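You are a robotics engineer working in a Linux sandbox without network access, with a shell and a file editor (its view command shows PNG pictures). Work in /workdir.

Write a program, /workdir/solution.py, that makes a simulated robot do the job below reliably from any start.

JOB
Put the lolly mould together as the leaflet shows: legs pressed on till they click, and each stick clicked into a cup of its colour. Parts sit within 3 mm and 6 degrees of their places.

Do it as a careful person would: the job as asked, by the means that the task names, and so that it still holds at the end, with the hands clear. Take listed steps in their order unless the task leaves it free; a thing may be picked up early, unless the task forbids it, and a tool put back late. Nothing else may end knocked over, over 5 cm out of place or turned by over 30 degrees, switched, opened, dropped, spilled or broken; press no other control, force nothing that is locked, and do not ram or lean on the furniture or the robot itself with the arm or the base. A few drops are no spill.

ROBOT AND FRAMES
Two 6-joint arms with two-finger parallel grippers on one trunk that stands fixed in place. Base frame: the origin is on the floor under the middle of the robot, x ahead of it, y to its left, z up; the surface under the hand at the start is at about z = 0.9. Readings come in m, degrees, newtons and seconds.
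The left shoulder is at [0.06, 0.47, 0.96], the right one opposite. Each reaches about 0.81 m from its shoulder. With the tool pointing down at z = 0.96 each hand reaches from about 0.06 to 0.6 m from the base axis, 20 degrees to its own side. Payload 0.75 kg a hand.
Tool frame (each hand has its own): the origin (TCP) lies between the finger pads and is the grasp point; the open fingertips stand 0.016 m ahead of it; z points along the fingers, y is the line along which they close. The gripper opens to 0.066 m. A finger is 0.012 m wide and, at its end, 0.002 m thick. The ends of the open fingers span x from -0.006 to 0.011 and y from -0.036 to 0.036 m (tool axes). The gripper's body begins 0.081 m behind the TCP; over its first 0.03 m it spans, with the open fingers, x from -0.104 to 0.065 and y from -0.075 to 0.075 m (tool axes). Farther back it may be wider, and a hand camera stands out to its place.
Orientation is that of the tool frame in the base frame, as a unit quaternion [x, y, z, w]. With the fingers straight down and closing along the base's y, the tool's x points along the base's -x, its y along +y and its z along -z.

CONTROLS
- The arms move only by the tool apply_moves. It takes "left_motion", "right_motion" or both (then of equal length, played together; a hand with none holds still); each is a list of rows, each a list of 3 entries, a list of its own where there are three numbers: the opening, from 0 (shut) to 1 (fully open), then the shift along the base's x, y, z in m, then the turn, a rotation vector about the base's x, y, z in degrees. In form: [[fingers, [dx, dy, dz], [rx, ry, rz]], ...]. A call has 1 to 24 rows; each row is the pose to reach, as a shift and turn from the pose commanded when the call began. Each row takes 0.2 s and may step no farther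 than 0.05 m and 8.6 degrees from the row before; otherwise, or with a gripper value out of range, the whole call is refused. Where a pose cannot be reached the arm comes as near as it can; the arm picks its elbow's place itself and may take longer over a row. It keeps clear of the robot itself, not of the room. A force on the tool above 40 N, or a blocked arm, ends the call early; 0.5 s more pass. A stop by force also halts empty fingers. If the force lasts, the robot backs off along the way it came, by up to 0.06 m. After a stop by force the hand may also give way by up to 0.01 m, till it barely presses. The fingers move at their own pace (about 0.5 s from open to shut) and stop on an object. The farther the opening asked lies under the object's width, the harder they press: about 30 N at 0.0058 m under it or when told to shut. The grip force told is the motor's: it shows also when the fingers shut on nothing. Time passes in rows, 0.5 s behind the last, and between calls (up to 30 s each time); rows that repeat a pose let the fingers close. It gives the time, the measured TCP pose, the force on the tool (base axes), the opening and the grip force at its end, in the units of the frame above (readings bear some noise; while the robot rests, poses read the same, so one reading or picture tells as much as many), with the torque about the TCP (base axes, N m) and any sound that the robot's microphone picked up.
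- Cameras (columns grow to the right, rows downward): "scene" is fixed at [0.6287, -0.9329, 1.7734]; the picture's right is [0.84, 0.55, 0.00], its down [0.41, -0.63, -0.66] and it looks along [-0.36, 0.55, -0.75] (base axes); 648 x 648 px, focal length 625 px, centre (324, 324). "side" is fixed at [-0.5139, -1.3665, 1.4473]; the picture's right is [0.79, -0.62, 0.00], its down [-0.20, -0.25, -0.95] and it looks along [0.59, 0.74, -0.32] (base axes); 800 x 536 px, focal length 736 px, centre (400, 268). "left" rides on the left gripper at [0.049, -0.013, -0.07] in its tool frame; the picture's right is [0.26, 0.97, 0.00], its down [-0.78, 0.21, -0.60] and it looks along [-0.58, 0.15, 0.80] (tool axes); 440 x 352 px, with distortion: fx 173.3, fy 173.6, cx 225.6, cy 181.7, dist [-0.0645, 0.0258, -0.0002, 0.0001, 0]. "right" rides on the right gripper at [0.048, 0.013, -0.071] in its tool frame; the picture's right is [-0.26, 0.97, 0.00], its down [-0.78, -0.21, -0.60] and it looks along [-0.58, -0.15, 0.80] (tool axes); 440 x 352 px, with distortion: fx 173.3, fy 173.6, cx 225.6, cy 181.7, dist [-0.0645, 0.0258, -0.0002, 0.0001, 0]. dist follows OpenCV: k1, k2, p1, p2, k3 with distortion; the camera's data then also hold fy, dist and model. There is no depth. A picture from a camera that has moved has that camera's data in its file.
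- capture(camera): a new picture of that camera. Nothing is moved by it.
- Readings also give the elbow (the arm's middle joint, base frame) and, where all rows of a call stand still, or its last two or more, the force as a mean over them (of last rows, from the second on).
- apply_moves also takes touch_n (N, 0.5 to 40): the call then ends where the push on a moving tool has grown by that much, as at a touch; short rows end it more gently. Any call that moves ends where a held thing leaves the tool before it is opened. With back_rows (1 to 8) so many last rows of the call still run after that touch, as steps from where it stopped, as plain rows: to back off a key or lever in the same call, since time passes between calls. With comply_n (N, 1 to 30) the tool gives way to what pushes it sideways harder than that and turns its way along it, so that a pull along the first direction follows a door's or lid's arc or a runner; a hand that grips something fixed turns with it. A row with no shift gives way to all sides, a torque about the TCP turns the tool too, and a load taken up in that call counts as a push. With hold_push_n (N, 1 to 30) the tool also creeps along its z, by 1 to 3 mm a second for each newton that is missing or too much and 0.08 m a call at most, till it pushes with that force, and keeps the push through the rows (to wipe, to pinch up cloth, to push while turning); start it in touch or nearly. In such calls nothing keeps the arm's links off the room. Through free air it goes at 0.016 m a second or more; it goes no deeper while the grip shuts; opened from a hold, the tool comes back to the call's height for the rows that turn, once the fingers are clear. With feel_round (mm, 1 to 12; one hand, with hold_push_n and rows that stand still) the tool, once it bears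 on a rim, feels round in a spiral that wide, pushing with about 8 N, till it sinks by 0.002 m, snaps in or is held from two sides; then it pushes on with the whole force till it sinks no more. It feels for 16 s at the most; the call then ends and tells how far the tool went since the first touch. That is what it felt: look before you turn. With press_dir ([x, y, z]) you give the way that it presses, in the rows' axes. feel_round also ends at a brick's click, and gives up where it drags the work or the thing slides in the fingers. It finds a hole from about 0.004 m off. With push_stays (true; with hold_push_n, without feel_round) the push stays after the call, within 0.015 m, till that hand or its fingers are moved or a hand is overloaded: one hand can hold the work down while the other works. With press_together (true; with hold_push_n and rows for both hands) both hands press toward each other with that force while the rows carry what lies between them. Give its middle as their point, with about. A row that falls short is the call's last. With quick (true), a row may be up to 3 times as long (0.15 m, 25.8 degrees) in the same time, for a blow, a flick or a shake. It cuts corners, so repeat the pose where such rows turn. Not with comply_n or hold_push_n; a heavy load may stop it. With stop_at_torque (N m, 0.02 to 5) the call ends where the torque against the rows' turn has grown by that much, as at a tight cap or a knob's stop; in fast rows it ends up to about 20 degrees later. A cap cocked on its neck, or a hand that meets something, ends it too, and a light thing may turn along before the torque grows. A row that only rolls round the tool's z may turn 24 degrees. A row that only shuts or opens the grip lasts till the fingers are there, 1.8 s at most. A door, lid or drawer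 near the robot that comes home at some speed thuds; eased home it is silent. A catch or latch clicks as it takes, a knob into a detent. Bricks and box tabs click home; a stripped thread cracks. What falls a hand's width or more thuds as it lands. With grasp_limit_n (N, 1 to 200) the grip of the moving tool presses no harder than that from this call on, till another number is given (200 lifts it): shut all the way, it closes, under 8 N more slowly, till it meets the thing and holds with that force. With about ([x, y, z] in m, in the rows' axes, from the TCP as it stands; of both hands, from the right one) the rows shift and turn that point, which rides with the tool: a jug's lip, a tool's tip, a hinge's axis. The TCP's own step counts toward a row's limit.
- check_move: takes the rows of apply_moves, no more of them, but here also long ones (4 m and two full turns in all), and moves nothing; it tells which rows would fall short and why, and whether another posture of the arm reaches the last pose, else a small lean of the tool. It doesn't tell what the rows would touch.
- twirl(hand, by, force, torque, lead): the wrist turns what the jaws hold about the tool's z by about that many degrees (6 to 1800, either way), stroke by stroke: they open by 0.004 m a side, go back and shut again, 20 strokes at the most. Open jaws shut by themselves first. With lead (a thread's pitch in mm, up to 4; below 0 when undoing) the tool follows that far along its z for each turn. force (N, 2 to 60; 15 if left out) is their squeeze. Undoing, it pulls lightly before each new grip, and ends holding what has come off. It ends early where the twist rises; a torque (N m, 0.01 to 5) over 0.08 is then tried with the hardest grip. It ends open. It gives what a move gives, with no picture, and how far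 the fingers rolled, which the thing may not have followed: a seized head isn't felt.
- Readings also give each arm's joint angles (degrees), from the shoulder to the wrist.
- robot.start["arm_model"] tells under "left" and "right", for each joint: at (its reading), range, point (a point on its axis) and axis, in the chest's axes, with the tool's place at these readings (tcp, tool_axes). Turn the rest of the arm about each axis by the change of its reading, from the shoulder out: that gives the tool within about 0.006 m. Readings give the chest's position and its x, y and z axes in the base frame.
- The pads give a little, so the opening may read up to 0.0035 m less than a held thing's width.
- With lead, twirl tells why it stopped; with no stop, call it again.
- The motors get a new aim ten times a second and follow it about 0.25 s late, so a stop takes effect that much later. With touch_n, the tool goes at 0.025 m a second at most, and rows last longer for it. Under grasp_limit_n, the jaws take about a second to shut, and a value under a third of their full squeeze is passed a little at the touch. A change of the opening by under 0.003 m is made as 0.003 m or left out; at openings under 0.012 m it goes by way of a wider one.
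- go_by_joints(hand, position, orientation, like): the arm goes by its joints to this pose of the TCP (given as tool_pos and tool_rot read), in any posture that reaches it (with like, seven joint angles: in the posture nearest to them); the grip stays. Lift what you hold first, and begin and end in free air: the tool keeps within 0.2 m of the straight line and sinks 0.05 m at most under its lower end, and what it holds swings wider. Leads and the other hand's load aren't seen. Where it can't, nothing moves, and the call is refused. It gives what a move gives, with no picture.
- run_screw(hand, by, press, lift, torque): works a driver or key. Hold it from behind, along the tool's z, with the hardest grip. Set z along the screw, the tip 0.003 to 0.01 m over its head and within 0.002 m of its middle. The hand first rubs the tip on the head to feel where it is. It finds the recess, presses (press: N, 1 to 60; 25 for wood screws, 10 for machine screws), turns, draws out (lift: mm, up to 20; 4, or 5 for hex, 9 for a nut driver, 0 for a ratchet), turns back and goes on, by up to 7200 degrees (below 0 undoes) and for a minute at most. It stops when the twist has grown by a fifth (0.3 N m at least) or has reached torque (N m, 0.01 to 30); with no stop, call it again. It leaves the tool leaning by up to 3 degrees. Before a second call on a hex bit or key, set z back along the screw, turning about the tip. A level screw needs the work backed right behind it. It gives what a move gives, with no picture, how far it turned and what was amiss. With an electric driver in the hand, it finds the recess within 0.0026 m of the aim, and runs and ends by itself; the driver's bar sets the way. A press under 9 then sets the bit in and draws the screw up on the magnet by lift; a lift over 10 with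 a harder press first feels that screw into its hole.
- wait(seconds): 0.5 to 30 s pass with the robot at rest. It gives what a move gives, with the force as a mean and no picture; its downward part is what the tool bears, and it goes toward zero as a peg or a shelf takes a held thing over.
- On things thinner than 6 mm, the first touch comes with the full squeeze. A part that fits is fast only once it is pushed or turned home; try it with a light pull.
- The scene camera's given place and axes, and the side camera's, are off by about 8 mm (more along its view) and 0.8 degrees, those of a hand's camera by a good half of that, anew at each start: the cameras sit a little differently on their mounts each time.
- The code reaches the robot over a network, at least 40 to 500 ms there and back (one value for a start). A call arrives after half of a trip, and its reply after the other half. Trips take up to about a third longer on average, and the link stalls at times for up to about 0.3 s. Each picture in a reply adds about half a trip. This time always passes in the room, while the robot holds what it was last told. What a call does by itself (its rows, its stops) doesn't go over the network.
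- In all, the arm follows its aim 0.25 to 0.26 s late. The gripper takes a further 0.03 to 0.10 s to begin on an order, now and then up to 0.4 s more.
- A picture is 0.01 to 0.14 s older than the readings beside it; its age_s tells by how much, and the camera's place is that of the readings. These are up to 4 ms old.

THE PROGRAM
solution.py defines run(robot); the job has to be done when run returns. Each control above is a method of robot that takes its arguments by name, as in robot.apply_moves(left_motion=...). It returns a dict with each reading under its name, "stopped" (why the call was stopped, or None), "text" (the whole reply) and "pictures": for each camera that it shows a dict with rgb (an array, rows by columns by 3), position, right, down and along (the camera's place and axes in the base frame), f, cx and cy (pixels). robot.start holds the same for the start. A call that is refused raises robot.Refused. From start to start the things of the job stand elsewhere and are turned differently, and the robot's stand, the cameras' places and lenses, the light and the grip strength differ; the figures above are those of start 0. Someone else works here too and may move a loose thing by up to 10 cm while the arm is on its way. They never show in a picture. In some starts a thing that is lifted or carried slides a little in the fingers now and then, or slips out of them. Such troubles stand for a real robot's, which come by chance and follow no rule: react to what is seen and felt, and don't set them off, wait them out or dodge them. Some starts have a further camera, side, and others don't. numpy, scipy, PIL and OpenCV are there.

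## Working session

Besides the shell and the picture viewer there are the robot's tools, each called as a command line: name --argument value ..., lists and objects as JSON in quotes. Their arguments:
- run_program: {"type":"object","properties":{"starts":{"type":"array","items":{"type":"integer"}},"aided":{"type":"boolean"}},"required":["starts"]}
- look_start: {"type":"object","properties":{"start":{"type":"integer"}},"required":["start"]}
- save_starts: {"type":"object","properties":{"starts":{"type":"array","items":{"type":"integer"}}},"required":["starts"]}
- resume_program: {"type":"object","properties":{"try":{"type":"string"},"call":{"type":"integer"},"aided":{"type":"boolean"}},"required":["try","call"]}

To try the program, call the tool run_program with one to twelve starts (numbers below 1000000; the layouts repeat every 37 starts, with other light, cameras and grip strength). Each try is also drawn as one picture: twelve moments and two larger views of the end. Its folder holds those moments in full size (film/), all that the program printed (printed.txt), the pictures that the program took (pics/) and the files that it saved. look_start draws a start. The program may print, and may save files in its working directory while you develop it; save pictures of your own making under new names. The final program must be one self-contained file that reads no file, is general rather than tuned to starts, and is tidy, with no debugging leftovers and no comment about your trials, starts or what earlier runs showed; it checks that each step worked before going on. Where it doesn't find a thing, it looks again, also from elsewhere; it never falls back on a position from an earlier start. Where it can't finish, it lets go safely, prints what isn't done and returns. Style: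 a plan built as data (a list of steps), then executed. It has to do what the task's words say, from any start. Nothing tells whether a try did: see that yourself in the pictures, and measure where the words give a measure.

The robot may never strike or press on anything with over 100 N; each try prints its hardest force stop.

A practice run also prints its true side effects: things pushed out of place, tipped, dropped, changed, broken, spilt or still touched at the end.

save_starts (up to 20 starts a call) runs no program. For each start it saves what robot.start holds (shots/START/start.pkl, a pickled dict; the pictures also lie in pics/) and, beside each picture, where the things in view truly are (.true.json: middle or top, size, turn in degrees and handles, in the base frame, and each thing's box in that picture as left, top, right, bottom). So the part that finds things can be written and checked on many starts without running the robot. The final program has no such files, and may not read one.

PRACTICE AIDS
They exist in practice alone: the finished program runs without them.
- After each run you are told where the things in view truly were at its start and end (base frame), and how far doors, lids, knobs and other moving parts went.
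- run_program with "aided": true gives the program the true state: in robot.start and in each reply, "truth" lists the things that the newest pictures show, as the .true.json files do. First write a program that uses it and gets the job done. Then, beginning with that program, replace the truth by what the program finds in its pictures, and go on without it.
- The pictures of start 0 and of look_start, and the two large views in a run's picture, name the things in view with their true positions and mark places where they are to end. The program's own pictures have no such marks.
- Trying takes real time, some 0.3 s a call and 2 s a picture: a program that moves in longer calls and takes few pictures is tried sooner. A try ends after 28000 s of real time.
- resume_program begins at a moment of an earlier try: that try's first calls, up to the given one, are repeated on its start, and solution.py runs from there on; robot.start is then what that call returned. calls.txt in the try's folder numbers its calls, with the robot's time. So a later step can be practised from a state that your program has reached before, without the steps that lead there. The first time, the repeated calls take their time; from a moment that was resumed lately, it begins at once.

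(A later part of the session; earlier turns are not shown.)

```bash
cd /workdir; ls; ls dev dev/src; wc -l dev/src/*.py; cat dev/src/a_base.py dev/src/b_shapes.py
```

```text
dev
pics
runs
shots
solution.py
start0
v
dev:
ba.py
ba_collect.py
e1.py
explib.py
geo.py
grid.py
lib.py
mont.py
src
t_cup.py
t_fing.py
t_fing2.py
t_plan.py
t_play.py
t_top.py
t_world.py

dev/src:
a_base.py
b_shapes.py
c_models.py
d_view.py
e_filter.py
f_chain.py
g_arm.py
h_room.py
i_world.py
j_routes.py
   92 dev/src/a_base.py
  142 dev/src/b_shapes.py
   86 dev/src/c_models.py
  114 dev/src/d_view.py
  219 dev/src/e_filter.py
   53 dev/src/f_chain.py
  153 dev/src/g_arm.py
  115 dev/src/h_room.py
  240 dev/src/i_world.py
  154 dev/src/j_routes.py
 1368 total
"""Puts the lolly mould together: two legs, the holder bar, six cups, six sticks.

Everything is located by fitting the parts' outlines to the hand cameras' pictures. One filter
holds the parts' poses together with the errors of the arms and cameras. Parts that the right hand
cannot reach are brought to it by the left hand.
"""
from functools import lru_cache
from itertools import product

import cv2
import numpy as np
from scipy.spatial import ConvexHull
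from scipy.spatial.transform import Rotation

MM = 1e-3
DEG = np.pi / 180
TABLE = 0.9
UP = np.array([0.0, 0.0, 1.0])
HANDS = ("left", "right")


class Failed(Exception):
    """A step did not work out; the text says why."""


# ---------------------------------------------------------------- poses (4 x 4 matrices)

def pose(R=np.eye(3), t=(0, 0, 0)):
    T = np.eye(4)
    T[:3, :3] = R
    T[:3, 3] = t
    return T


def rot(vector):
    return cv2.Rodrigues(np.asarray(vector, float).reshape(3, 1))[0]


def rotvec(R):
    return Rotation.from_matrix(R[:3, :3]).as_rotvec()


def at(x=0.0, y=0.0, z=0.0, yaw=0.0):
    return pose(rot([0, 0, yaw]), (x, y, z))


def shifted(T, shift):
    return pose(T[:3, :3], T[:3, 3] + shift)


def inverse(T):
    return pose(T[:3, :3].T, -T[:3, :3].T @ T[:3, 3])


def carry(T, points):
    return np.asarray(points) @ T[:3, :3].T + T[:3, 3]


def nudge(T, d):
    """T turned by d[:3] and shifted by d[3:], both in its own axes."""
    return T @ pose(rot(d[:3]), d[3:])


def unit(v):
    return v / np.maximum(np.linalg.norm(v, axis=-1, keepdims=True), 1e-12)


def adjoint(T):
    """Maps a small motion in T's own axes to one about the base frame's origin."""
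    R = T[:3, :3]
    return np.block([[R, np.zeros((3, 3))], [np.cross(T[:3, 3], R.T).T, R]])


def turn_onto(a, b):
    """The shortest rotation that takes direction a to direction b."""
    axis = np.cross(a, b)
    return rot(unit(axis) * np.arctan2(np.linalg.norm(axis), a @ b))


def angle_between(a, b):
    return np.arctan2(np.linalg.norm(np.cross(a, b)), a @ b)


def yaw_of(T):
    return np.arctan2(T[1, 0], T[0, 0])


def blend(A, B, s):
    """The pose that lies the share s of the way from A to B."""
    turn = rotvec(B[:3, :3] @ A[:3, :3].T)
    return pose(rot(turn * s) @ A[:3, :3], A[:3, 3] + s * (B[:3, 3] - A[:3, 3]))


# ---------------------------------------------------------------- shapes
# outline(eye, step) gives the edge points seen from eye, with tangents and outward directions;
# hides(eye, points, grow) tells which lines of sight pass through the shape;
# distance(points) is the distance from its surface; points lie on it. All in the owner's frame.

def dotted(a, b, spacing):
    return np.linspace(a, b, 2 + int(np.linalg.norm(b - a) / spacing))


class Lathe:
    """A solid of revolution; the profile (r, z in mm) runs from the bottom's middle to the top's."""

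    def __init__(self, profile, centre=(0, 0), look=None):
        self.profile = np.array(profile, float) * MM
        self.centre = np.array([centre[0], centre[1], 0.0]) * MM
        self.look = look
        self.runs = np.diff(self.profile, axis=0)
        self.normals = unit(np.stack([self.runs[:, 1], -self.runs[:, 0]], 1))
        rings = np.vstack([dotted(a, b, 12 * MM) for a, b in zip(self.profile[1:-2], self.profile[2:-1])])
        self.points = self.centre + np.array([(r * np.cos(a), r * np.sin(a), z) for r, z in np.unique(rings, axis=0)
                                              for a in np.linspace(0, 2 * np.pi, 4 + int(r / (1.5 * MM)), endpoint=False)])

    def outline(self, eye, step):
        eye = eye - self.centre
        reach, heading = np.hypot(eye[0], eye[1]) + 1e-9, np.arctan2(eye[1], eye[0])
        rows = []
        for i, ((r, z), run, (nr, nz)) in enumerate(zip(self.profile, self.runs, self.normals)):
            length = np.hypot(*run)
            cosine = (r * nr - nz * (eye[2] - z)) / (nr * reach) if abs(nr) > 1e-6 else 2.0
            if abs(cosine) < 1 and length > 0.7 * step:
                count = max(1, int(length / step))
                s = (np.arange(count) + 0.5) / count
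                for side in (-1, 1):
                    a = heading + side * np.arccos(cosine)
                    out = np.array([np.cos(a), np.sin(a), 0.0])
                    P = np.outer(r + s * run[0], out) + np.outer(z + s * run[1], UP)
                    rows.append(np.hstack([P, np.tile(np.r_[unit(run[0] * out + run[1] * UP), nr * out + nz * UP], (count, 1))]))
            before = self.normals[i - 1]
            if i and before[0] * nz - before[1] * nr > 1e-6:
                a = np.linspace(0, 2 * np.pi, max(10, int(2 * np.pi * r / step)), endpoint=False)
                out = np.stack([np.cos(a + heading), np.sin(a + heading), 0 * a], 1)
                facing = [n[0] * (reach * np.cos(a) - r) + n[1] * (eye[2] - z) > 0 for n in (before, (nr, nz))]
                ring = np.hstack([r * out + z * UP, np.cross(UP, out), (before[0] + nr) * out + (before[1] + nz) * UP])
                rows.append(ring[facing[0] != facing[1]])
        rows = np.vstack(rows) if rows else np.zeros((0, 9))
        rows[:, :3] += self.centre
        return rows

    def hides(self, eye, points, grow):
        eye = eye - self.centre
        ray = points - self.centre - eye
        rise = np.where(np.abs(ray[:, 2]) < 1e-9, 1e-9, ray[:, 2])
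        tall = self.runs[:, 1] + 2 * min(grow, 0) > 0
        r, z, dr, dz = np.hstack([self.profile[:-1], self.runs])[tall].T[:, :, None]
        low, high = (z - grow - eye[2]) / rise, (z + dz + grow - eye[2]) / rise
        first = np.maximum(np.minimum(low, high), 0)
        last = np.minimum(np.maximum(low, high), 1 - 3 * max(grow, 0) / np.linalg.norm(ray, axis=1))
        r0, r1 = r + grow + dr / dz * (eye[2] - z), dr / dz * rise
        a = ray[:, 0] ** 2 + ray[:, 1] ** 2 - r1 ** 2
        b = ray[:, :2] @ eye[:2] - r0 * r1
        t = np.stack([first, last, np.minimum(np.maximum(-b / np.maximum(a, 1e-12), first), last)])
        return ((first < last) & ((a * t * t + 2 * b * t + eye[:2] @ eye[:2] - r0 * r0).min(0) < 0)).any(0)

    def distance(self, points):
        local = points - self.centre
        rz = np.stack([np.hypot(local[..., 0], local[..., 1]), local[..., 2]], -1)[..., None, :] - self.profile[:-1]
        s = np.clip((rz * self.runs).sum(-1) / (self.runs ** 2).sum(-1), 0, 1)
        gap = np.linalg.norm(rz - s[..., None] * self.runs, axis=-1).min(-1)
        radius = np.interp(local[..., 2], self.profile[:, 1] + np.arange(len(self.profile)) * 1e-9, self.profile[:, 0])
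        return np.where(rz[..., 0, 0] < radius, -gap, gap)


class Block:
    """The convex hull of some corners (mm). It hides things and is in the way, but has no outline."""
    look = None

    def __init__(self, corners, spacing=15):
        corners = np.array(corners, float) * MM
        hull = ConvexHull(corners)
        self.planes = np.unique(hull.equations.round(6), axis=0)
        edges = [np.intersect1d(hull.simplices[i], hull.simplices[j]) for i, near in enumerate(hull.neighbors) for j in near
                 if i < j and hull.equations[i, :3] @ hull.equations[j, :3] < 0.99]
        self.points = np.unique(np.vstack([dotted(*corners[edge], spacing * MM) for edge in edges]), axis=0)

    def hides(self, eye, points, grow):
        start = self.planes[:, :3] @ eye + self.planes[:, 3] - grow
        if start.max() < 15 * MM:       # the camera's own housing
            return np.zeros(len(points), bool)
        rate = (points - eye) @ self.planes[:, :3].T
        t = -start / np.where(np.abs(rate) < 1e-12, 1e-12, rate)
        enter = np.where(rate < 0, t, 0).max(1)
        leave = np.where(rate < 0, 1, t).min(1)
        return enter < np.minimum(leave, 1 - 3 * max(grow, 0) / np.linalg.norm(points - eye, axis=1))

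    def distance(self, points):
        return (points @ self.planes[:, :3].T + self.planes[:, 3]).max(-1)


class Edge:
    """A line (corners in mm) round a level face, which lies to its left.

    seen: "always"; "far" where the wall below it faces away; "near" where that wall faces the eye.
    """
    points = np.zeros((0, 3))

    def __init__(self, corners, look, seen="always", closed=True):
        corners = np.array(corners, float) * MM
        self.corners = np.vstack([corners, corners[:1]]) if closed else corners
        self.look, self.seen = look, seen
        self.runs = np.diff(self.corners, axis=0)
        self.marks = np.r_[0, np.cumsum(np.linalg.norm(self.runs, axis=1))]

    def outline(self, eye, step):
        count = max(8, int(self.marks[-1] / step))
        s = (np.arange(count) + 0.5) / count * self.marks[-1]
        i = np.searchsorted(self.marks, s) - 1
        along = unit(self.runs[i])
        P = self.corners[i] + along * (s - self.marks[i])[:, None]
        out = np.cross(along, UP)
        near = ((eye - P) * out).sum(1) > 0
        keep = {"always": near | True, "far": ~near, "near": near}[self.seen]
        return np.hstack([P, along, out])[keep]


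def box(xs, ys, zs):
    return Block([(x, y, z) for x in xs for y in ys for z in zs])


def rectangle(xs, ys, z):
    return [(xs[0], ys[0], z), (xs[1], ys[0], z), (xs[1], ys[1], z), (xs[0], ys[1], z)]


def rounded(half_x, half_y, radius, z):
    return [(sx * (half_x - radius) + radius * np.cos(a), sy * (half_y - radius) + radius * np.sin(a), z)
            for k, (sx, sy) in enumerate([(1, 1), (-1, 1), (-1, -1), (1, -1)])
            for a in np.linspace(k, k + 1, 7) * np.pi / 2]


def hole(x, y, z, radius):
    return [(x + radius * np.cos(a), y - radius * np.sin(a), z) for a in np.linspace(0, 2 * np.pi, 36, endpoint=False)]
```

```bash
cd /workdir; cat dev/src/c_models.py dev/src/d_view.py dev/src/e_filter.py
```

```text
# ---------------------------------------------------------------- the things (mm)
# Round parts have their origin at the middle of their lower end, the long ones at the middle of
# their underside with x along them. The kit's origin lies under the bar's bed, y away from the robot.

COLOURS = ("pink", "yellow", "teal")
CUP_HOLES = (-110, -66, -22, 22, 66, 110)
PEGS = (-146, 146)
KIT_SLOTS = (-150, -90, -30, 30, 90, 150)
KIT_ROWS = {"stick": 61, "cup": 121}
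KIT_LEGS = ((-190.5, -3), (190.5, -3))
KIT_TOP, KIT_PLATE, KIT_SOCKET, KIT_BED = 21, 6, 4, 14
STAND_FLOOR, PEG_TOP, SHOULDER, BAR_TOP, COLLAR, CUP_TOP, PLUG, DISC = 3, 17, 82.5, 10, 63, 78, 48, 54

PROFILES = {
    "cup": [(0, 0), (9.5, 0), (11, 1.5), (15.2, COLLAR), (18, COLLAR), (18, CUP_TOP), (0, CUP_TOP)],
    "stick": [(0, 0), (2, 0), (3.2, 1.5), (3.2, PLUG), (13, PLUG), (14, PLUG + 2), (14, DISC), (19.4, DISC), (19.4, 56.5),
              (7.5, 56.5), (7.4, 92), (5.4, 95), (0, 95)],
    "leg": [(0, 0), (12, 0), (12, 4.5), (9, 14), (9, SHOULDER), (4.8, SHOULDER), (4.8, 95), (3.6, 98), (0, 98)],
}


def part_shapes(kind, colour=None):
    if kind != "bar":
        return [Lathe(PROFILES[kind], look=colour or "any")]
    return ([box((-161, 161), (-24, 24), (0, BAR_TOP)), Edge(rectangle((-161, 161), (-24.2, 24.2), BAR_TOP), "bright")]
            + [Edge(hole(x, 0, BAR_TOP, 16), "bright") for x in CUP_HOLES]
            + [Edge(hole(x, 0, BAR_TOP, 5.2), "bright") for x in PEGS])


def stand_shapes():
    rim = ([box((-155, 155), (y, y + 2), (0, 12)) for y in (-42, 40)] + [box((x, x + 2), (-32, 32), (0, 12)) for x in (-164.5, 162.5)])
    pegs = [Lathe([(0, STAND_FLOOR), (4.4, STAND_FLOOR), (4.4, 16), (3.4, PEG_TOP), (0, PEG_TOP)], (x, 0), "any") for x in PEGS]
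    return (rim + pegs + [box((-158, 158), (-36, 36), (0, STAND_FLOOR)), Edge(rounded(165, 42.5, 14, 12.5), "white", "far"),
                          Edge(rounded(165, 42.5, 14, 6.5), "white", "near")])


def kit_shapes():
    block, plate = rectangle((-210, 210), (31, 153), KIT_TOP), rectangle((-210, 210), (-31, 31), KIT_PLATE)
    return ([box((-210, 210), (31, 153), (0, KIT_TOP)), box((-210, 210), (-31, 31), (0, KIT_PLATE)),
             Edge(block[1:] + block[:1], "grey", "far", False), Edge(plate[3:] + plate[:3], "grey", "far", False),
             Edge(block[:2], "bright", "near", False)]
            + [box((x - 4, x + 4), (-28, 28), (KIT_PLATE, KIT_BED)) for x in (-80, 80)]
            + [Edge(hole(x, KIT_ROWS[kind], KIT_TOP, r), "bright") for x in KIT_SLOTS for kind, r in (("cup", 13), ("stick", 3.5))])


def leaflet_shapes():
    """The board with the leaflet, which leans back to the right of the kit; in the kit's frame."""
    return [Block([(x, y, z) for x in (630, 1070) for y, z in ((-15, 0), (200, 0), (125, 270), (160, 270))], 25)]


class Lines:
    """Straight pieces of outline (start, end, outward direction), as on the fingers."""
    look, points = "dark", Edge.points

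    def __init__(self, pieces):
        self.pieces = np.array(pieces, float) * MM

    def outline(self, eye, step):
        rows = []
        for start, end, out in self.pieces:
            count = max(3, int(np.linalg.norm(end - start) / step))
            s = (np.arange(count) + 0.5) / count
            rows.append(np.hstack([start + np.outer(s, end - start), np.tile(np.r_[unit(end - start), out], (count, 1))]))
        return np.vstack(rows)


# One finger, its y counted from the face that grips.
FINGER = dict(tip=(9, 0.07, 15.5), toe=(-0.9, -0.18, 14.9), tip_back=(9, 0.44, 15.5), knee=(20, 4, -39),
              knee_back=(19.8, 22.7, -37.2), heel=(-24.7, 6.16, -52.9))


def hand_shapes(gap):
    shapes = [box((-22, 22), (-75, 75), (-108, -81)), box((20, 66), (-30, 30), (-110, -69)),
              box((-104, -20), (-23, 23), (-140, -85)), box((-35, 35), (-38, 38), (-235, -108))]
    for side in (-1, 1):
        def placed(points):
            return [(x, side * (y + gap / MM / 2), z) for x, y, z in points]
        tip, toe, tip_back, knee, knee_back, heel = FINGER.values()
        shapes += [Block(placed([tip, toe, tip_back, (-1, 1.5, 15), knee, knee_back, heel, (-25, 24, -52)]), 6),
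                   Block(placed([(x, y, z) for x, z in ((21, -38), (27, -44), (27, -54), (20, -81), (-27, -81), (-27, -52))
                                 for y in (4, 25)])),
                   Lines([placed([tip_back, knee_back]) + [(1, side, 1)], placed([tip, toe]) + [(0, -side, 1)],
                          placed([toe, heel]) + [(-1, -side, 0)]])]
    return shapes


# ---------------------------------------------------------------- pictures

# How an edge looks: weights of red, green and blue for a value that falls from inside to outside.
LOOKS = {"bright": (0.33, 0.33, 0.33), "dark": (-0.33, -0.33, -0.33), "white": (-0.35, 0.15, 1.0), "grey": (-1.0, 0.0, 1.0)}


def ramp(value, low, high):
    return np.clip((value - low) / (high - low), 0, 1)


class View:
    """One picture with its lens."""

    def __init__(self, picture):
        self.image = cv2.GaussianBlur(np.asarray(picture["rgb"], np.float32), (0, 0), 0.7)
        self.size = np.array(self.image.shape[1::-1])
        self.focal = np.array([picture["f"], picture.get("fy", picture["f"])])
        self.centre = np.array([picture["cx"], picture["cy"]])
        self.distortion = np.array(picture.get("dist", np.zeros(5)), float)
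        hue, saturation, value = cv2.split(cv2.cvtColor(self.image / 255, cv2.COLOR_RGB2HSV))

        def near(middle, half):
            return ramp(np.abs((hue - middle + 180) % 360 - 180), half + 6, half - 6) * ramp(value, 0.10, 0.18)
        self.shares = {"pink": near(340, 26) * ramp(saturation, 0.18, 0.34),
                       "yellow": near(46, 15) * ramp(saturation, 0.52, 0.68),
                       "teal": near(170, 35) * ramp(saturation, 0.18, 0.36)}
        self.coolness = np.log((self.image[..., 2] + 8) / (self.image[..., 0] + 8))
        self.fields = {}

    def project(self, points):
        """Pixels of points given in the camera's axes."""
        xy = points[..., :2] / np.maximum(points[..., 2:], 1e-4)
        r2 = np.minimum((xy ** 2).sum(-1, keepdims=True), 5.0)
        k1, k2, p1, p2, k3 = self.distortion
        x, y = xy[..., :1], xy[..., 1:]
        skew = np.concatenate([2 * p1 * x * y + p2 * (r2 + 2 * x * x), p1 * (r2 + 2 * y * y) + 2 * p2 * x * y], -1)
        return (xy * (1 + r2 * (k1 + r2 * (k2 + r2 * k3))) + skew) * self.focal + self.centre

    def rays(self, pixels):
        """Lines of sight of pixels, in the camera's axes."""
        rays = np.concatenate([(pixels - self.centre) / self.focal, np.ones(pixels.shape[:-1] + (1,))], -1)
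        for _ in range(12):
            rays[..., :2] += (pixels - self.project(rays)) / self.focal
        return rays

    def contains(self, pixels, margin=3):
        return ((pixels > margin) & (pixels < self.size - 1 - margin)).all(-1)

    @staticmethod
    def read(image, pixels):
        pixels = pixels.astype(np.float32)
        return cv2.remap(image, pixels[..., 0], pixels[..., 1], cv2.INTER_LINEAR, borderMode=cv2.BORDER_REPLICATE)

    def field(self, look, blur):
        """Where edges of this look face (as x + iy), evened out in strength and blurred, for coarse searches."""
        if (look, blur) not in self.fields:
            if look in COLOURS:
                value = cv2.GaussianBlur(self.shares[look], (0, 0), 0.8) * 100
            elif look == "dark":
                value = -45 * np.log(self.image.mean(2).clip(25, 130))
            elif look == "white":
                value = 100 * self.coolness
            else:
                value = self.image @ np.float32(LOOKS.get(look, LOOKS["bright"]))
            fall = -np.dstack(np.gradient(value)[::-1])
            strength = np.linalg.norm(fall, axis=2, keepdims=True)
            fall = cv2.GaussianBlur((fall * strength / (strength ** 2 + 25)).astype(np.float32), (0, 0), blur) * blur / 1.2
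            self.fields[look, blur] = np.pad(fall[1:-1, 1:-1, 0] + 1j * fall[1:-1, 1:-1, 1], 1)
        return self.fields[look, blur]

    def agreement(self, pixels, normals, looks, blur):
        """How well each row of pixels lies on edges that face the normals' way."""
        total = np.zeros(len(pixels))
        column, row = (np.rint(pixels[..., k].clip(0, self.size[k] - 1)).astype(np.int32) for k in (0, 1))
        index = row * int(self.size[0]) + column
        for look in set(looks):
            chosen = looks == look
            facing = (self.field(look, blur).take(index[:, chosen]) * (normals[chosen] @ [1, -1j]).astype(np.complex64)).real
            total += (np.abs(facing) * 0.6 if look == "any" else facing).sum(1)
        return total / len(looks)

    def find_edges(self, pixels, normals, looks, reach):
        """For each point: the offset of the best edge along its normal, how clear that edge is,
        and whether the point lies amid its own colour, where no edge can be expected."""
        offsets = np.arange(-reach - 2.5, reach + 2.6, 0.5)
        lines = pixels[:, None] + offsets[:, None] * normals[:, None]
        beside = (normals[:, ::-1] * [1, -1])[:, None]
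        profile = sum(self.read(self.image, lines + k * beside) for k in (-1, 0, 1)) / 3
        fall = profile[:, 2:-6] - profile[:, 6:-2]
        strength = np.linalg.norm(fall, axis=2) * 0.58
        gate = np.ones_like(strength)
        amid = np.zeros(len(pixels), bool)
        for look in set(looks):
            chosen = looks == look
            if look in LOOKS:
                strength[chosen] = fall[chosen] @ np.float32(LOOKS[look])
            if look == "dark":
                gate[chosen] = ramp(profile[chosen, :-8].mean(2), 110, 70)
            elif look == "white":
                coolness = self.read(self.coolness, lines[chosen])
                gate[chosen] = ramp(coolness[:, :-8] - coolness[:, 8:], 0.04, 0.14)
            elif look in COLOURS:
                share = self.read(self.shares[look], lines[chosen])
                inside = self.read(self.shares[look], lines[chosen] - normals[chosen, None])
                gate[chosen] = np.maximum(share, inside)[:, :-8] * (1 - share[:, 8:])
                amid[chosen] = share[:, len(offsets) // 2 - 3:len(offsets) // 2 + 5].min(1) > 0.5
        before, here, after = strength[:, :-2], strength[:, 1:-1], strength[:, 2:]
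        clear = np.where((here >= before) & (here > after), gate[:, 1:-1] * ramp(here, 3, 8) * here / (np.abs(here) + 10), 0)
        best = (clear * np.exp(-0.5 * (offsets[5:-5] / reach) ** 2)).argmax(1)
        before, here, after, clear = (a[np.arange(len(best)), best] for a in (before, here, after, clear))
        fine = 0.25 * (after - before) / np.maximum(2 * here - before - after, 1e-6)
        return offsets[5:-5][best] + fine.clip(-0.25, 0.25), clear, amid


# ---------------------------------------------------------------- the filter

def spread(turn, shift):
    """Six standard deviations, from degrees and mm (one number or three each)."""
    return np.r_[np.broadcast_to(turn, 3) * DEG, np.broadcast_to(shift, 3) * MM]


class Estimate:
    """All unknown errors as one Gaussian."""

    def __init__(self):
        self.mean = np.zeros(0)
        self.cov = np.zeros((0, 0))

    def add(self, count):
        self.mean = np.r_[self.mean, np.zeros(count)]
        self.cov = np.pad(self.cov, (0, count))
        return slice(len(self.mean) - count, len(self.mean))

    def reset(self, block, cov):
        self.mean[block] = 0
        self.cov[block, :] = self.cov[:, block] = 0
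        self.cov[block, block] = cov

    def fade(self, block, kept, sigma):
        """Keeps a share of what is known about a block; the rest is drawn anew."""
        self.mean[block] *= kept
        self.cov[block, :] *= kept
        self.cov[:, block] *= kept
        self.cov[block, block] += (1 - kept ** 2) * np.diag(sigma ** 2)

    def saved(self):
        return self.mean.copy(), self.cov.copy()

    def restore(self, saved):
        self.mean, self.cov = saved[0].copy(), saved[1].copy()


class Body:
    """A rigid thing whose pose is estimated relative to a parent (None: the base frame)."""

    def __init__(self, estimate, kind, shapes=(), colour=None):
        self.estimate, self.kind, self.colour = estimate, kind, colour
        self.block = estimate.add(6)
        self.parent, self.anchor, self.known = None, np.eye(4), False
        self.reshape(shapes)

    def reshape(self, shapes):
        self.drawn = [shape for shape in shapes if shape.look]
        self.solids = [shape for shape in shapes if len(shape.points)]
        self.points = np.vstack([shape.points for shape in self.solids] or [np.zeros((1, 3))])
        self.middle = (self.points.min(0) + self.points.max(0)) / 2
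        self.radius = np.linalg.norm(self.points - self.middle, axis=1).max()

    def __str__(self):
        return f"{self.colour} {self.kind}" if self.colour else self.kind

    def put(self, parent, local, sigma, pivot=None):
        """Sets the pose anew; sigma is given in the parent's axes, with the turns about pivot."""
        self.parent, self.anchor, self.known = parent, local, True
        to_own = adjoint(inverse(local) @ pose(t=local[:3, 3] if pivot is None else pivot))
        self.estimate.reset(self.block, to_own @ np.diag(sigma ** 2) @ to_own.T)

    def loosen(self, sigma):
        """Allows for an unknown motion, given in its own axes."""
        self.estimate.cov[self.block, self.block] += np.diag(sigma ** 2)

    @property
    def local(self):
        return nudge(self.anchor, self.estimate.mean[self.block])

    @property
    def pose(self):
        return self.local if self.parent is None else self.parent.pose @ self.local

    def jacobian(self):
        """How the body moves with the filter's unknowns."""
        J = np.zeros((6, len(self.estimate.mean))) if self.parent is None else self.parent.jacobian()
        J[:, self.block] += adjoint(self.pose)
        return J


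class Outline:
    """The visible edge points of a body in a view, as predicted now."""

    def __init__(self, view, camera, body, others, spacing=3.0):
        camera_pose, body_pose = camera.pose, body.pose
        eye = carry(inverse(body_pose), camera_pose[:3, 3])
        step = max(np.linalg.norm(eye), 0.09) * spacing / view.focal[0]
        found = [(shape.outline(eye, step), shape.look) for shape in body.drawn]
        rows = np.vstack([rows for rows, _ in found])
        looks = np.concatenate([[look] * len(rows) for rows, look in found if len(rows)] or [[]])
        self.to_camera = inverse(camera_pose)
        to_camera = self.to_camera @ body_pose
        seen = carry(to_camera, rows[:, :3])
        keep = (seen[:, 2] > 0.015) & view.contains(view.project(seen))
        self.index = np.flatnonzero(keep)
        for other in [body] * (body.kind != "tool") + [o for o in others if o is not body]:
            to_other = inverse(other.pose) @ body_pose
            other_eye, points = carry(to_other, eye), carry(to_other, rows[self.index, :3])
            passing = np.linalg.norm(np.cross(unit(points - other_eye), other.middle - other_eye), axis=1) < other.radius + 2 * MM
            if passing.any():
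                grow = -0.3 * MM if other is body else HALO.get(other.kind, 0.8) * MM
                hidden = np.any([shape.hides(other_eye, points, grow) for shape in other.solids], 0)
                self.index = self.index[~hidden]
        rows, self.looks = rows[self.index], looks[self.index]
        self.count = len(rows)
        self.points = carry(body_pose, rows[:, :3])
        seen = carry(to_camera, rows[:, :3])
        self.pixels = view.project(seen)
        # Pixels per metre that a point moves along the base frame's axes.
        self.rates = np.stack([view.project(seen + axis * 1e-5) - self.pixels for axis in camera_pose[:3, :3]], -1) / 1e-5
        along = np.einsum("nij,nj->ni", self.rates, rows[:, 3:6] @ body_pose[:3, :3].T)
        across = np.cross(rows[:, 3:6], rows[:, :3] - eye)
        across *= np.sign((across * rows[:, 6:]).sum(1))[:, None]
        normals = unit(along[:, ::-1] * [1, -1])
        outward = np.einsum("nij,nj->ni", self.rates, across @ body_pose[:3, :3].T)
        self.normals = normals * np.sign((normals * outward).sum(1))[:, None]

    def gains(self):
        """Pixels that each point moves along its normal, for a small motion of the body."""
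        g = np.einsum("ni,nij->nj", self.normals, self.rates)
        return np.hstack([np.cross(self.points, g), g])


# Edges are not looked for this close (mm) to something in front of them.
HALO = {"tool": 1.5, "kit": -0.3, "stand": -0.3, "bar": 0.0}


# The share of its outline that has to be found for a body to count as seen.
NEEDED = {"tool": 0.8, "bar": 0.75, "stand": 0.65, "kit": 0.65, "leg": 0.55, "cup": 0.6, "stick": 0.6}
# The number of edge points that it takes to find it anew.
MIN_HITS = {"bar": 90, "stand": 55, "leg": 20, "cup": 16, "stick": 14}


class Fit:
    """What came of laying a body's outline on a picture."""

    def __init__(self, body, count, hits=0, misses=0, surprise=0.0):
        self.count, self.hits, self.surprise = count, hits, surprise
        self.score = hits / max(hits + misses, 1)
        self.merit = hits - 2 * misses - surprise ** 2 / 2
        self.good = hits >= 12 and self.score > NEEDED[body.kind] and surprise < 6

    def __bool__(self):
        return bool(self.good)


def coarse_motion(view, outline, cov, limit):
    """Searches an outline's likely motions, up to limit pixels, on a grid; gives the one that suits the picture best."""
    some = slice(None, None, max(1, outline.count // 90))
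    points, rates = outline.points[some], outline.rates[some]
    moves = np.concatenate([np.cross(points[:, None], rates), rates], -1).reshape(-1, 6)
    values, vectors = np.linalg.eigh(cov)
    root = vectors * np.sqrt(values.clip(0))
    _, sizes, modes = np.linalg.svd(moves @ root / np.sqrt(len(points)), full_matrices=False)
    if sizes[0] < 1.0:
        return np.zeros(6)
    spans = np.minimum(3 * sizes, limit)
    cell = 2.0
    while np.prod(2 * np.floor(spans / cell) + 1) > 60000:
        cell *= 1.15
    axes = [np.arange(-np.floor(span / cell), np.floor(span / cell) + 1) * cell for span in spans]
    grid = np.stack(np.meshgrid(*axes), -1).reshape(-1, 6)
    grid = grid[((grid / np.maximum(spans, 1e-9)) ** 2).sum(1) < 1.2] / np.maximum(sizes, 1e-9)
    motions = grid @ modes @ root.T
    pixels = np.float32(outline.pixels[some]) + (np.float32(motions) @ np.float32(moves.T)).reshape(len(grid), -1, 2)
    look = outline.normals[some], outline.looks[some], 1.2 if cell < 3 else 2.0
    unlikely = 0.006 * (grid ** 2).sum(1)
    best = np.argsort(unlikely - view.agreement(pixels, *look))[:1500]
    motions = motions[best]
    moved = points + np.cross(motions[:, None, :3], points) + motions[:, None, 3:]
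    return motions[(view.agreement(view.project(carry(outline.to_camera, moved)), *look) - unlikely[best]).argmax()]


def fit(view, camera, body, others, limit=30):
    """Lays the body's outline on the picture; where it suits, the estimate takes it in."""
    estimate = body.estimate
    outline = Outline(view, camera, body, others)
    if outline.count < 12:
        return Fit(body, outline.count)
    before = estimate.mean.copy()
    link = body.jacobian() - camera.jacobian()
    reach = estimate.cov @ link.T
    cov = link @ reach
    estimate.mean = before + reach @ np.linalg.pinv(cov, 1e-10) @ coarse_motion(view, outline, cov, limit)
    for search, tolerance in ((4, 2.5), (3, 1.5), (2.5, 1.0), (2, 0.7), (2, 0.7)):
        outline = Outline(view, camera, body, others)
        if outline.count < 10:
            estimate.mean = before
            return Fit(body, outline.count)
        offsets, clear, amid = view.find_edges(outline.pixels, outline.normals, outline.looks, search)
        # The last column lets all edges lie a little outward or inward, as blur and glare make them.
        gains = np.hstack([outline.gains(), np.ones((outline.count, 1))])
        link = body.jacobian() - camera.jacobian()
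        reach = estimate.cov @ link.T
        cov = link @ reach
        moved = link @ (estimate.mean - before)
        left = offsets
        for _ in range(4):
            weights = clear / (1 + (left / tolerance) ** 2) ** 2
            weights = weights / 0.4 ** 2 / np.sqrt(max(1, weights.sum() / 12))
            info = gains.T @ (gains * weights[:, None]) + np.diag([0] * 6 + [1 / 0.3 ** 2])
            pull = gains.T @ (weights * offsets)
            info6 = info[:6, :6] - np.outer(info[:6, 6], info[:6, 6]) / info[6, 6]
            force = np.linalg.solve(np.eye(6) + info6 @ cov, pull[:6] - info[:6, 6] * pull[6] / info[6, 6] + info6 @ moved)
            step = cov @ force - moved
            left = offsets - gains @ np.r_[step, (pull[6] - info[6, :6] @ step) / info[6, 6]]
        estimate.mean = before + reach @ force
    hits = (clear > 0.25) & (np.abs(left) < 1.0)
    result = Fit(body, outline.count, int(hits.sum()), int((~hits & ~amid).sum()), float(np.sqrt(max(force @ cov @ force, 0))))
    if result:
        estimate.cov = estimate.cov - reach @ np.linalg.solve(np.eye(6) + info6 @ cov, info6) @ reach.T
        estimate.cov = (estimate.cov + estimate.cov.T) / 2
    else:
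        estimate.mean = before
    return result
```

```bash
cd /workdir; cat dev/src/f_chain.py dev/src/g_arm.py dev/src/h_room.py
```

```text
# ---------------------------------------------------------------- the arm's joints

class Chain:
    """The six joints of one arm: waist, shoulder, elbow and a wrist whose three axes meet."""
    JOINTS = [0, 1, 3, 4, 5, 6]

    def __init__(self, model, chest):
        self.limits = np.array(model["range"])[self.JOINTS] * DEG
        self.points = carry(chest, np.array(model["point"])[self.JOINTS])
        self.axes = unit(np.array(model["axis"])[self.JOINTS] @ chest[:3, :3].T)
        self.tool = chest @ pose(Rotation.from_matrix(np.array(model["tool_axes"]).T).as_matrix(), model["tcp"])
        self.points, self.axes, self.tool = self.placed(-np.array(model["at"])[self.JOINTS] * DEG)
        self.shoulder, elbow, wrist = self.points[[1, 2, 4]]
        self.wrist_in_tool = carry(inverse(self.tool), wrist)
        self.ahead = unit(np.cross(self.axes[1], UP))
        self.lengths = [np.linalg.norm(link) for link in (elbow - self.shoulder, wrist - elbow)]
        self.slopes = [np.arctan2(link[2], link @ self.ahead) for link in (elbow - self.shoulder, wrist - elbow)]

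    def placed(self, angles):
        """The joints' points and axes, and the tool's pose, at these angles."""
        T, points, axes = np.eye(4), [], []
        for point, axis, angle in zip(self.points, self.axes, angles):
            points.append(carry(T, point))
            axes.append(T[:3, :3] @ axis)
            R = rot(axis * angle)
            T = T @ pose(R, point - R @ point)
        return np.array(points), np.array(axes), T @ self.tool

    def twists(self, angles):
        """The tool's motion about the base frame's origin for each joint (columns)."""
        points, axes, _ = self.placed(angles)
        return np.vstack([axes.T, np.cross(points, axes).T])

    def solve(self, tools):
        """Joint angles for tool poses, and how far (rad) they stay from limits, a stretched arm and a straight wrist."""
        wrist = tools[..., :3, :3] @ self.wrist_in_tool + tools[..., :3, 3] - self.shoulder
        heading = np.arctan2(np.cross(self.ahead, wrist)[..., 2], wrist @ self.ahead)
        span = np.linalg.norm(wrist, axis=-1)
        upper, fore = self.lengths
        cosine = (span ** 2 - upper ** 2 - fore ** 2) / (2 * upper * fore)
        bend = np.arccos(cosine.clip(-1, 1))
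        slope = np.arcsin(wrist[..., 2] / span) + np.arctan2(fore * np.sin(bend), upper + fore * np.cos(bend))
        shoulder, pitch = self.slopes[0] - slope, self.slopes[1] - slope + bend
        arm = Rotation.from_rotvec(heading[..., None] * UP) * Rotation.from_rotvec(pitch[..., None] * self.axes[1])
        basis = np.array([self.axes[3], self.axes[4], np.cross(self.axes[3], self.axes[4])])
        M = basis @ arm.inv().as_matrix() @ tools[..., :3, :3] @ self.tool[:3, :3].T @ basis.T
        angles = np.stack([heading * self.axes[0, 2], shoulder, pitch - shoulder, np.arctan2(M[..., 1, 0], -M[..., 2, 0]),
                           np.arccos(M[..., 0, 0].clip(-1, 1)), np.arctan2(M[..., 0, 1], M[..., 0, 2])], -1)
        margin = np.minimum(angles - self.limits[:, 0], self.limits[:, 1] - angles).min(-1)
        stretch = np.where(cosine < 1, bend - 20 * DEG, 1 - cosine - 20 * DEG)
        return angles, np.minimum.reduce([margin, stretch, angles[..., 4] - 10 * DEG])


# ---------------------------------------------------------------- the arms

FULL_GAP = 66 * MM
STIFFNESS = np.array([85.0, 265, 227, 25, 60, 15])      # N m per rad of each joint
TYPICAL_PLAY = np.array([0.3, 0.5, 0.5, 0.15, 0.2, 0.2]) * DEG


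class Tool(Body):
    """A gripper. It lies off its reading by errors of the joints, and by a rest that changes as it moves."""
    ERRORS = np.r_[np.full(6, 1.0 * DEG), np.full(3, 1.0 * DEG), spread(1.2, 3), np.full(3, 3 * MM)]
    REST = spread(0.5, 1.8)

    def __init__(self, estimate, chain, reading):
        super().__init__(estimate, "tool")
        self.chain, self.errors = chain, estimate.add(len(self.ERRORS))
        estimate.reset(self.errors, np.diag(self.ERRORS ** 2))
        self.put(None, reading, self.REST)
        self.gains = self.gains_at(reading)

    def gains_at(self, reading):
        """Its motion, in its own axes, for each error: joint offsets, sag under weight, its mount, the arm's place."""
        twists = self.chain.twists(self.chain.solve(reading)[0])
        levers = (np.cross(twists[:3].T, carry(reading, [0, 0, -0.12])) + twists[3:].T)[:, 2]
        sag = (twists * levers)[:, [1, 2, 4]] / [0.5, 0.3, 0.08]
        to_own = adjoint(inverse(reading))
        return np.hstack([to_own @ twists, to_own @ sag, np.eye(6), to_own[:, 3:]])

    def moved_to(self, reading):
        step = inverse(self.anchor) @ reading
        way = np.linalg.norm(step[:3, 3]) / 0.25 + np.linalg.norm(rotvec(step)) / (60 * DEG)
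        if way > 0.002:
            self.estimate.fade(self.block, np.exp(-way - 0.01), self.REST)
        self.anchor, self.gains = reading, self.gains_at(reading)

    @property
    def local(self):
        return nudge(self.anchor, self.gains @ self.estimate.mean[self.errors] + self.estimate.mean[self.block])

    def jacobian(self):
        J = super().jacobian()
        J[:, self.errors] = J[:, self.block] @ self.gains
        return J

    def reading_for(self, T):
        """What the arm will read when the tool truly is at T."""
        reading = T
        for _ in range(2):
            error = self.gains_at(reading) @ self.estimate.mean[self.errors] + self.estimate.mean[self.block]
            reading = T @ inverse(nudge(np.eye(4), error))
        return reading


class Arm:
    """One arm with its gripper and camera. Poses are true ones unless they are called readings."""

    def __init__(self, robot, estimate, hand):
        start = robot.start
        self.robot, self.hand, self.side = robot, hand, 1 if hand == "left" else -1
        self.chain = Chain(start["arm_model"][hand], pose(np.array(start["chest axes"]).T, start["chest position"]))
        self.tool = Tool(estimate, self.chain, self.reading_in(start))
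        self.camera = Body(estimate, "camera")
        picture = start["pictures"].get(hand) or robot.capture(camera=hand)["pictures"][hand]
        axes = Rotation.from_matrix(np.array([picture["right"], picture["down"], picture["along"]]).T).as_matrix()
        self.camera.put(self.tool, inverse(self.tool.anchor) @ pose(axes, picture["position"]), spread(0.35, 5))
        self.play, self.lead = TYPICAL_PLAY.copy(), np.zeros(6)
        self.opening, self.gap, self.held, self.clicks, self.looks = FULL_GAP, -1.0, None, 0, 0
        self.take_in(start)

    def reading_in(self, reply):
        return pose(Rotation.from_quat(reply[self.hand + "_tool_rot"]).as_matrix(), reply[self.hand + "_tool_pos"])

    def take_in(self, reply):
        self.tool.moved_to(self.reading_in(reply))
        self.angles = self.chain.solve(self.tool.anchor)[0]
        self.force = np.array(reply[self.hand + "_wrist_force"])
        if abs(reply[self.hand + "_finger_gap"] - self.gap) > 0.3 * MM:
            self.gap = reply[self.hand + "_finger_gap"]
            self.tool.reshape(hand_shapes(self.gap))

    def give(self, force):
        """How far the joints' aims must lead them for the tool to push with this force."""
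        return self.chain.twists(self.angles).T @ np.r_[np.cross(self.tool.anchor[:3, 3], force), force] / STIFFNESS

    def send(self, aims, **options):
        """One call that takes the joints' aims through these angles."""
        start = self.chain.placed(self.angles + self.lead)[2]
        rows = []
        for aim in aims:
            T = self.chain.placed(aim)[2]
            turn = rotvec(T[:3, :3] @ start[:3, :3].T) / DEG
            rows.append([float(np.clip(self.opening / FULL_GAP, 0, 1)), (T[:3, 3] - start[:3, 3]).tolist(), turn.tolist()])
        try:
            reply = self.robot.apply_moves(**{self.hand + "_motion": rows}, **options)
        except self.robot.Refused as refusal:
            raise Failed(f"a move was refused: {refusal}")
        for arm in self.pair:
            before = arm.angles
            arm.take_in(reply)
            arm.lead = arm.lead + before - arm.angles
        self.clicks += "click" in reply["text"].lower()
        self.lead = self.give(-self.force) if reply["stopped"] else aims[-1] - self.angles
        if reply["stopped"]:
            raise Failed(f"the {self.hand} arm stopped: {reply['stopped']}")

    def follow(self, path, free=True):
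        """Goes through a list of joint angles. Each joint's aim leads it by the play that its friction makes."""
        for first in range(0, len(path), 23):
            aims, last, start = [], self.angles, self.lead
            lead = start
            for angles in path[first:first + 23]:
                wanted = np.clip(0.7 * lead + 20 * (angles - last), -self.play, self.play)
                lead = lead + (wanted - lead) / max(1, np.abs(wanted - lead).max() / (1.2 * DEG))
                aims.append(angles + lead)
                last = angles
            short = np.abs(last - self.angles).max() < 10 * DEG
            self.send(aims + aims[-1:])
            if free and short:
                reversal = np.clip((lead - start) / self.play, -2, 2)
                self.play = np.clip(self.play + 0.08 * (last - self.angles) * reversal, 0.3 * TYPICAL_PLAY, 3 * TYPICAL_PLAY)
            if free:
                self.lead = np.where(np.abs(lead) > 0.9 * self.play, lead, np.clip(self.lead, -self.play, self.play))

    def glide(self, goal, pace=12 * MM, free=True):
        """Goes to a pose in a straight line, by steps of pace."""
        start, end = self.tool.anchor, self.tool.reading_for(goal)
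        count = 1 + int(max(np.linalg.norm(end[:3, 3] - start[:3, 3]) / pace, np.linalg.norm(rotvec(inverse(start) @ end)) / (4 * DEG)))
        path, margin = self.chain.solve(np.array([blend(start, end, (k + 1) / count) for k in range(count)]))
        if margin.min() < -15 * DEG:
            raise Failed(f"a pose is out of the {self.hand} arm's reach")
        self.follow(list(path), free)

    def miss(self, goal):
        """How far the fingers and what they hold are from where they should be."""
        step = inverse(self.tool.pose) @ goal
        return np.linalg.norm(step[:3, 3]) + 0.05 * np.linalg.norm(rotvec(step))

    def settle(self, goal, tolerance=1.2 * MM, pace=12 * MM):
        for _ in range(3):
            if self.miss(goal) > tolerance:
                self.glide(goal, pace)

    def grip(self, opening):
        """Opens or shuts the fingers and waits till they rest."""
        self.opening = opening
        self.send([self.angles + self.lead] * 4)

    def press(self, newtons):
        """Pushes straight down, harder row by row."""
        start, end = self.lead, self.give(-UP * newtons)
        count = 4 + int(np.abs(end - start).max() / (1.5 * DEG))
        self.send([self.angles + start + (end - start) * min(1, (k + 1) / count) for k in range(count + 1)])


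# ---------------------------------------------------------------- keeping clear

def backed(T, distance):
    """The tool pose T, drawn back along its fingers."""
    return T @ at(z=-distance)


def raised(T, height):
    return at(z=height) @ T


@lru_cache(maxsize=None)
def hand_at(millimetres):
    return Body(Estimate(), "tool", hand_shapes(millimetres * MM))


def hand_with(opening):
    return hand_at(int(round(opening / MM)))


class Room:
    """What is in an arm's way: the counter and some bodies, each with its pose."""

    def __init__(self, placed):
        self.points = np.vstack([carry(T, body.points) for body, T in placed])
        blocks = [shape.planes @ inverse(T) for body, T in placed for shape in body.solids if isinstance(shape, Block)]
        self.planes = np.vstack(blocks)
        self.starts = np.cumsum([0] + [len(planes) for planes in blocks[:-1]])

    def from_blocks(self, points):
        return np.maximum.reduceat(points @ self.planes[:, :3].T + self.planes[:, 3], self.starts, axis=1).min()

    def gap(self, body, T, counter=True):
        """The distance of a body at pose T from the rest."""
        points = carry(T, body.points)
        gap = min(self.from_blocks(points), points[:, 2].min() - TABLE + 3 * MM if counter else 1.0)
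        others = carry(inverse(T), self.points)
        others = others[((others - body.middle) ** 2).sum(1) < (body.radius + 0.05) ** 2]
        return min([gap] + [shape.distance(others).min() for shape in body.solids if len(others)])

    def arm_gap(self, arm, T, opening, angles, held=None):
        forearm = np.linspace(*arm.chain.placed(angles)[0][[2, 4]], 8)
        gap = min(self.gap(hand_with(opening), T), self.from_blocks(forearm) - 40 * MM)
        return min(gap, self.gap(held, T @ held.local)) if held else gap


def strain(angles, margin):
    """How awkward postures are; infinite where they cannot be taken."""
    cost = (np.maximum(0, 15 - margin / DEG) / 8) ** 2 + (angles[..., 3] / (60 * DEG)) ** 2 + (angles[..., 5] / (130 * DEG)) ** 2
    return np.where(margin > 2 * DEG, cost, np.inf)


def crowding(gap, wanted=12 * MM):
    return (3 * max(0, 1 - gap / wanted)) ** 2 if gap > 0.25 * wanted else np.inf


def cheapest(costs, extra, tries=12):
    """The least total of costs[i] + extra(i) and its index; extra is slow and never negative."""
    best = (np.inf, None)
    for i in np.argsort(costs)[:tries]:
        if costs[i] >= best[0]:
            break
        best = min(best, (costs[i] + extra(i), i), key=lambda pair: pair[0])
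    return best


def within_reach(arm, T):
    """T, drawn toward the shoulder as far as it takes to reach it."""
    for _ in range(15):
        if arm.chain.solve(T)[1] > 0:
            break
        T = shifted(T, 10 * MM * unit((arm.chain.shoulder - T[:3, 3]) * [1, 1, 0]))
    return T


def free_path(arm, room, goal):
    """Joint angles, row by row, that take the arm to a pose clear of everything; slow where it is tight."""
    start, opening = arm.tool.pose, max(arm.gap, arm.opening)

    def gap_at(angles):
        T = arm.chain.placed(angles)[2]
        return room.arm_gap(arm, T, opening, angles, arm.held), T
    ends = [gap_at(arm.chain.solve(T)[0]) for T in (start, goal)]
    for rises in sorted(product((0, 0.025, 0.05, 0.08, 0.12, 0.18), repeat=2), key=sum):
        vias = ([start] + [within_reach(arm, raised(start, rises[0]))] * (rises[0] > 0)
                + [within_reach(arm, raised(goal, rises[1]))] * (rises[1] > 0) + [goal])
        course = CourseOf(arm.chain.solve(np.array(vias))[0])
        marks, s = [], 0.0
        gap, T = ends[0]
        while s < len(vias) - 1:
            ahead = inverse(T) @ arm.chain.placed(course(s + 0.01))[2]
            rate = max(np.linalg.norm(ahead[:3, 3]) / np.clip(5 * MM + 0.6 * gap, 8 * MM, 32 * MM),
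                       np.linalg.norm(rotvec(ahead)) / (5.5 * DEG), 0.005)
            s = min(s + 0.01 / rate, np.floor(s) + 1)
            gap, T = gap_at(course(s))
            if gap < min([22 * MM] + [end - 1.5 * MM + 0.25 * np.linalg.norm(T[:3, 3] - E[:3, 3]) for end, E in ends]):
                break
            marks.append(s)
        else:
            readings = [arm.tool.anchor] + [arm.tool.reading_for(T) for T in vias[1:]]
            return list(map(CourseOf(arm.chain.solve(np.array(readings))[0]), marks))
    raise Failed(f"no free way for the {arm.hand} arm")


class CourseOf:
    """Joint angles along straight pieces between postures; piece k runs from k to k + 1."""

    def __init__(self, postures):
        self.postures = postures

    def __call__(self, s):
        k = min(int(s), len(self.postures) - 2)
        return self.postures[k] + (s - k) * (self.postures[k + 1] - self.postures[k])
```

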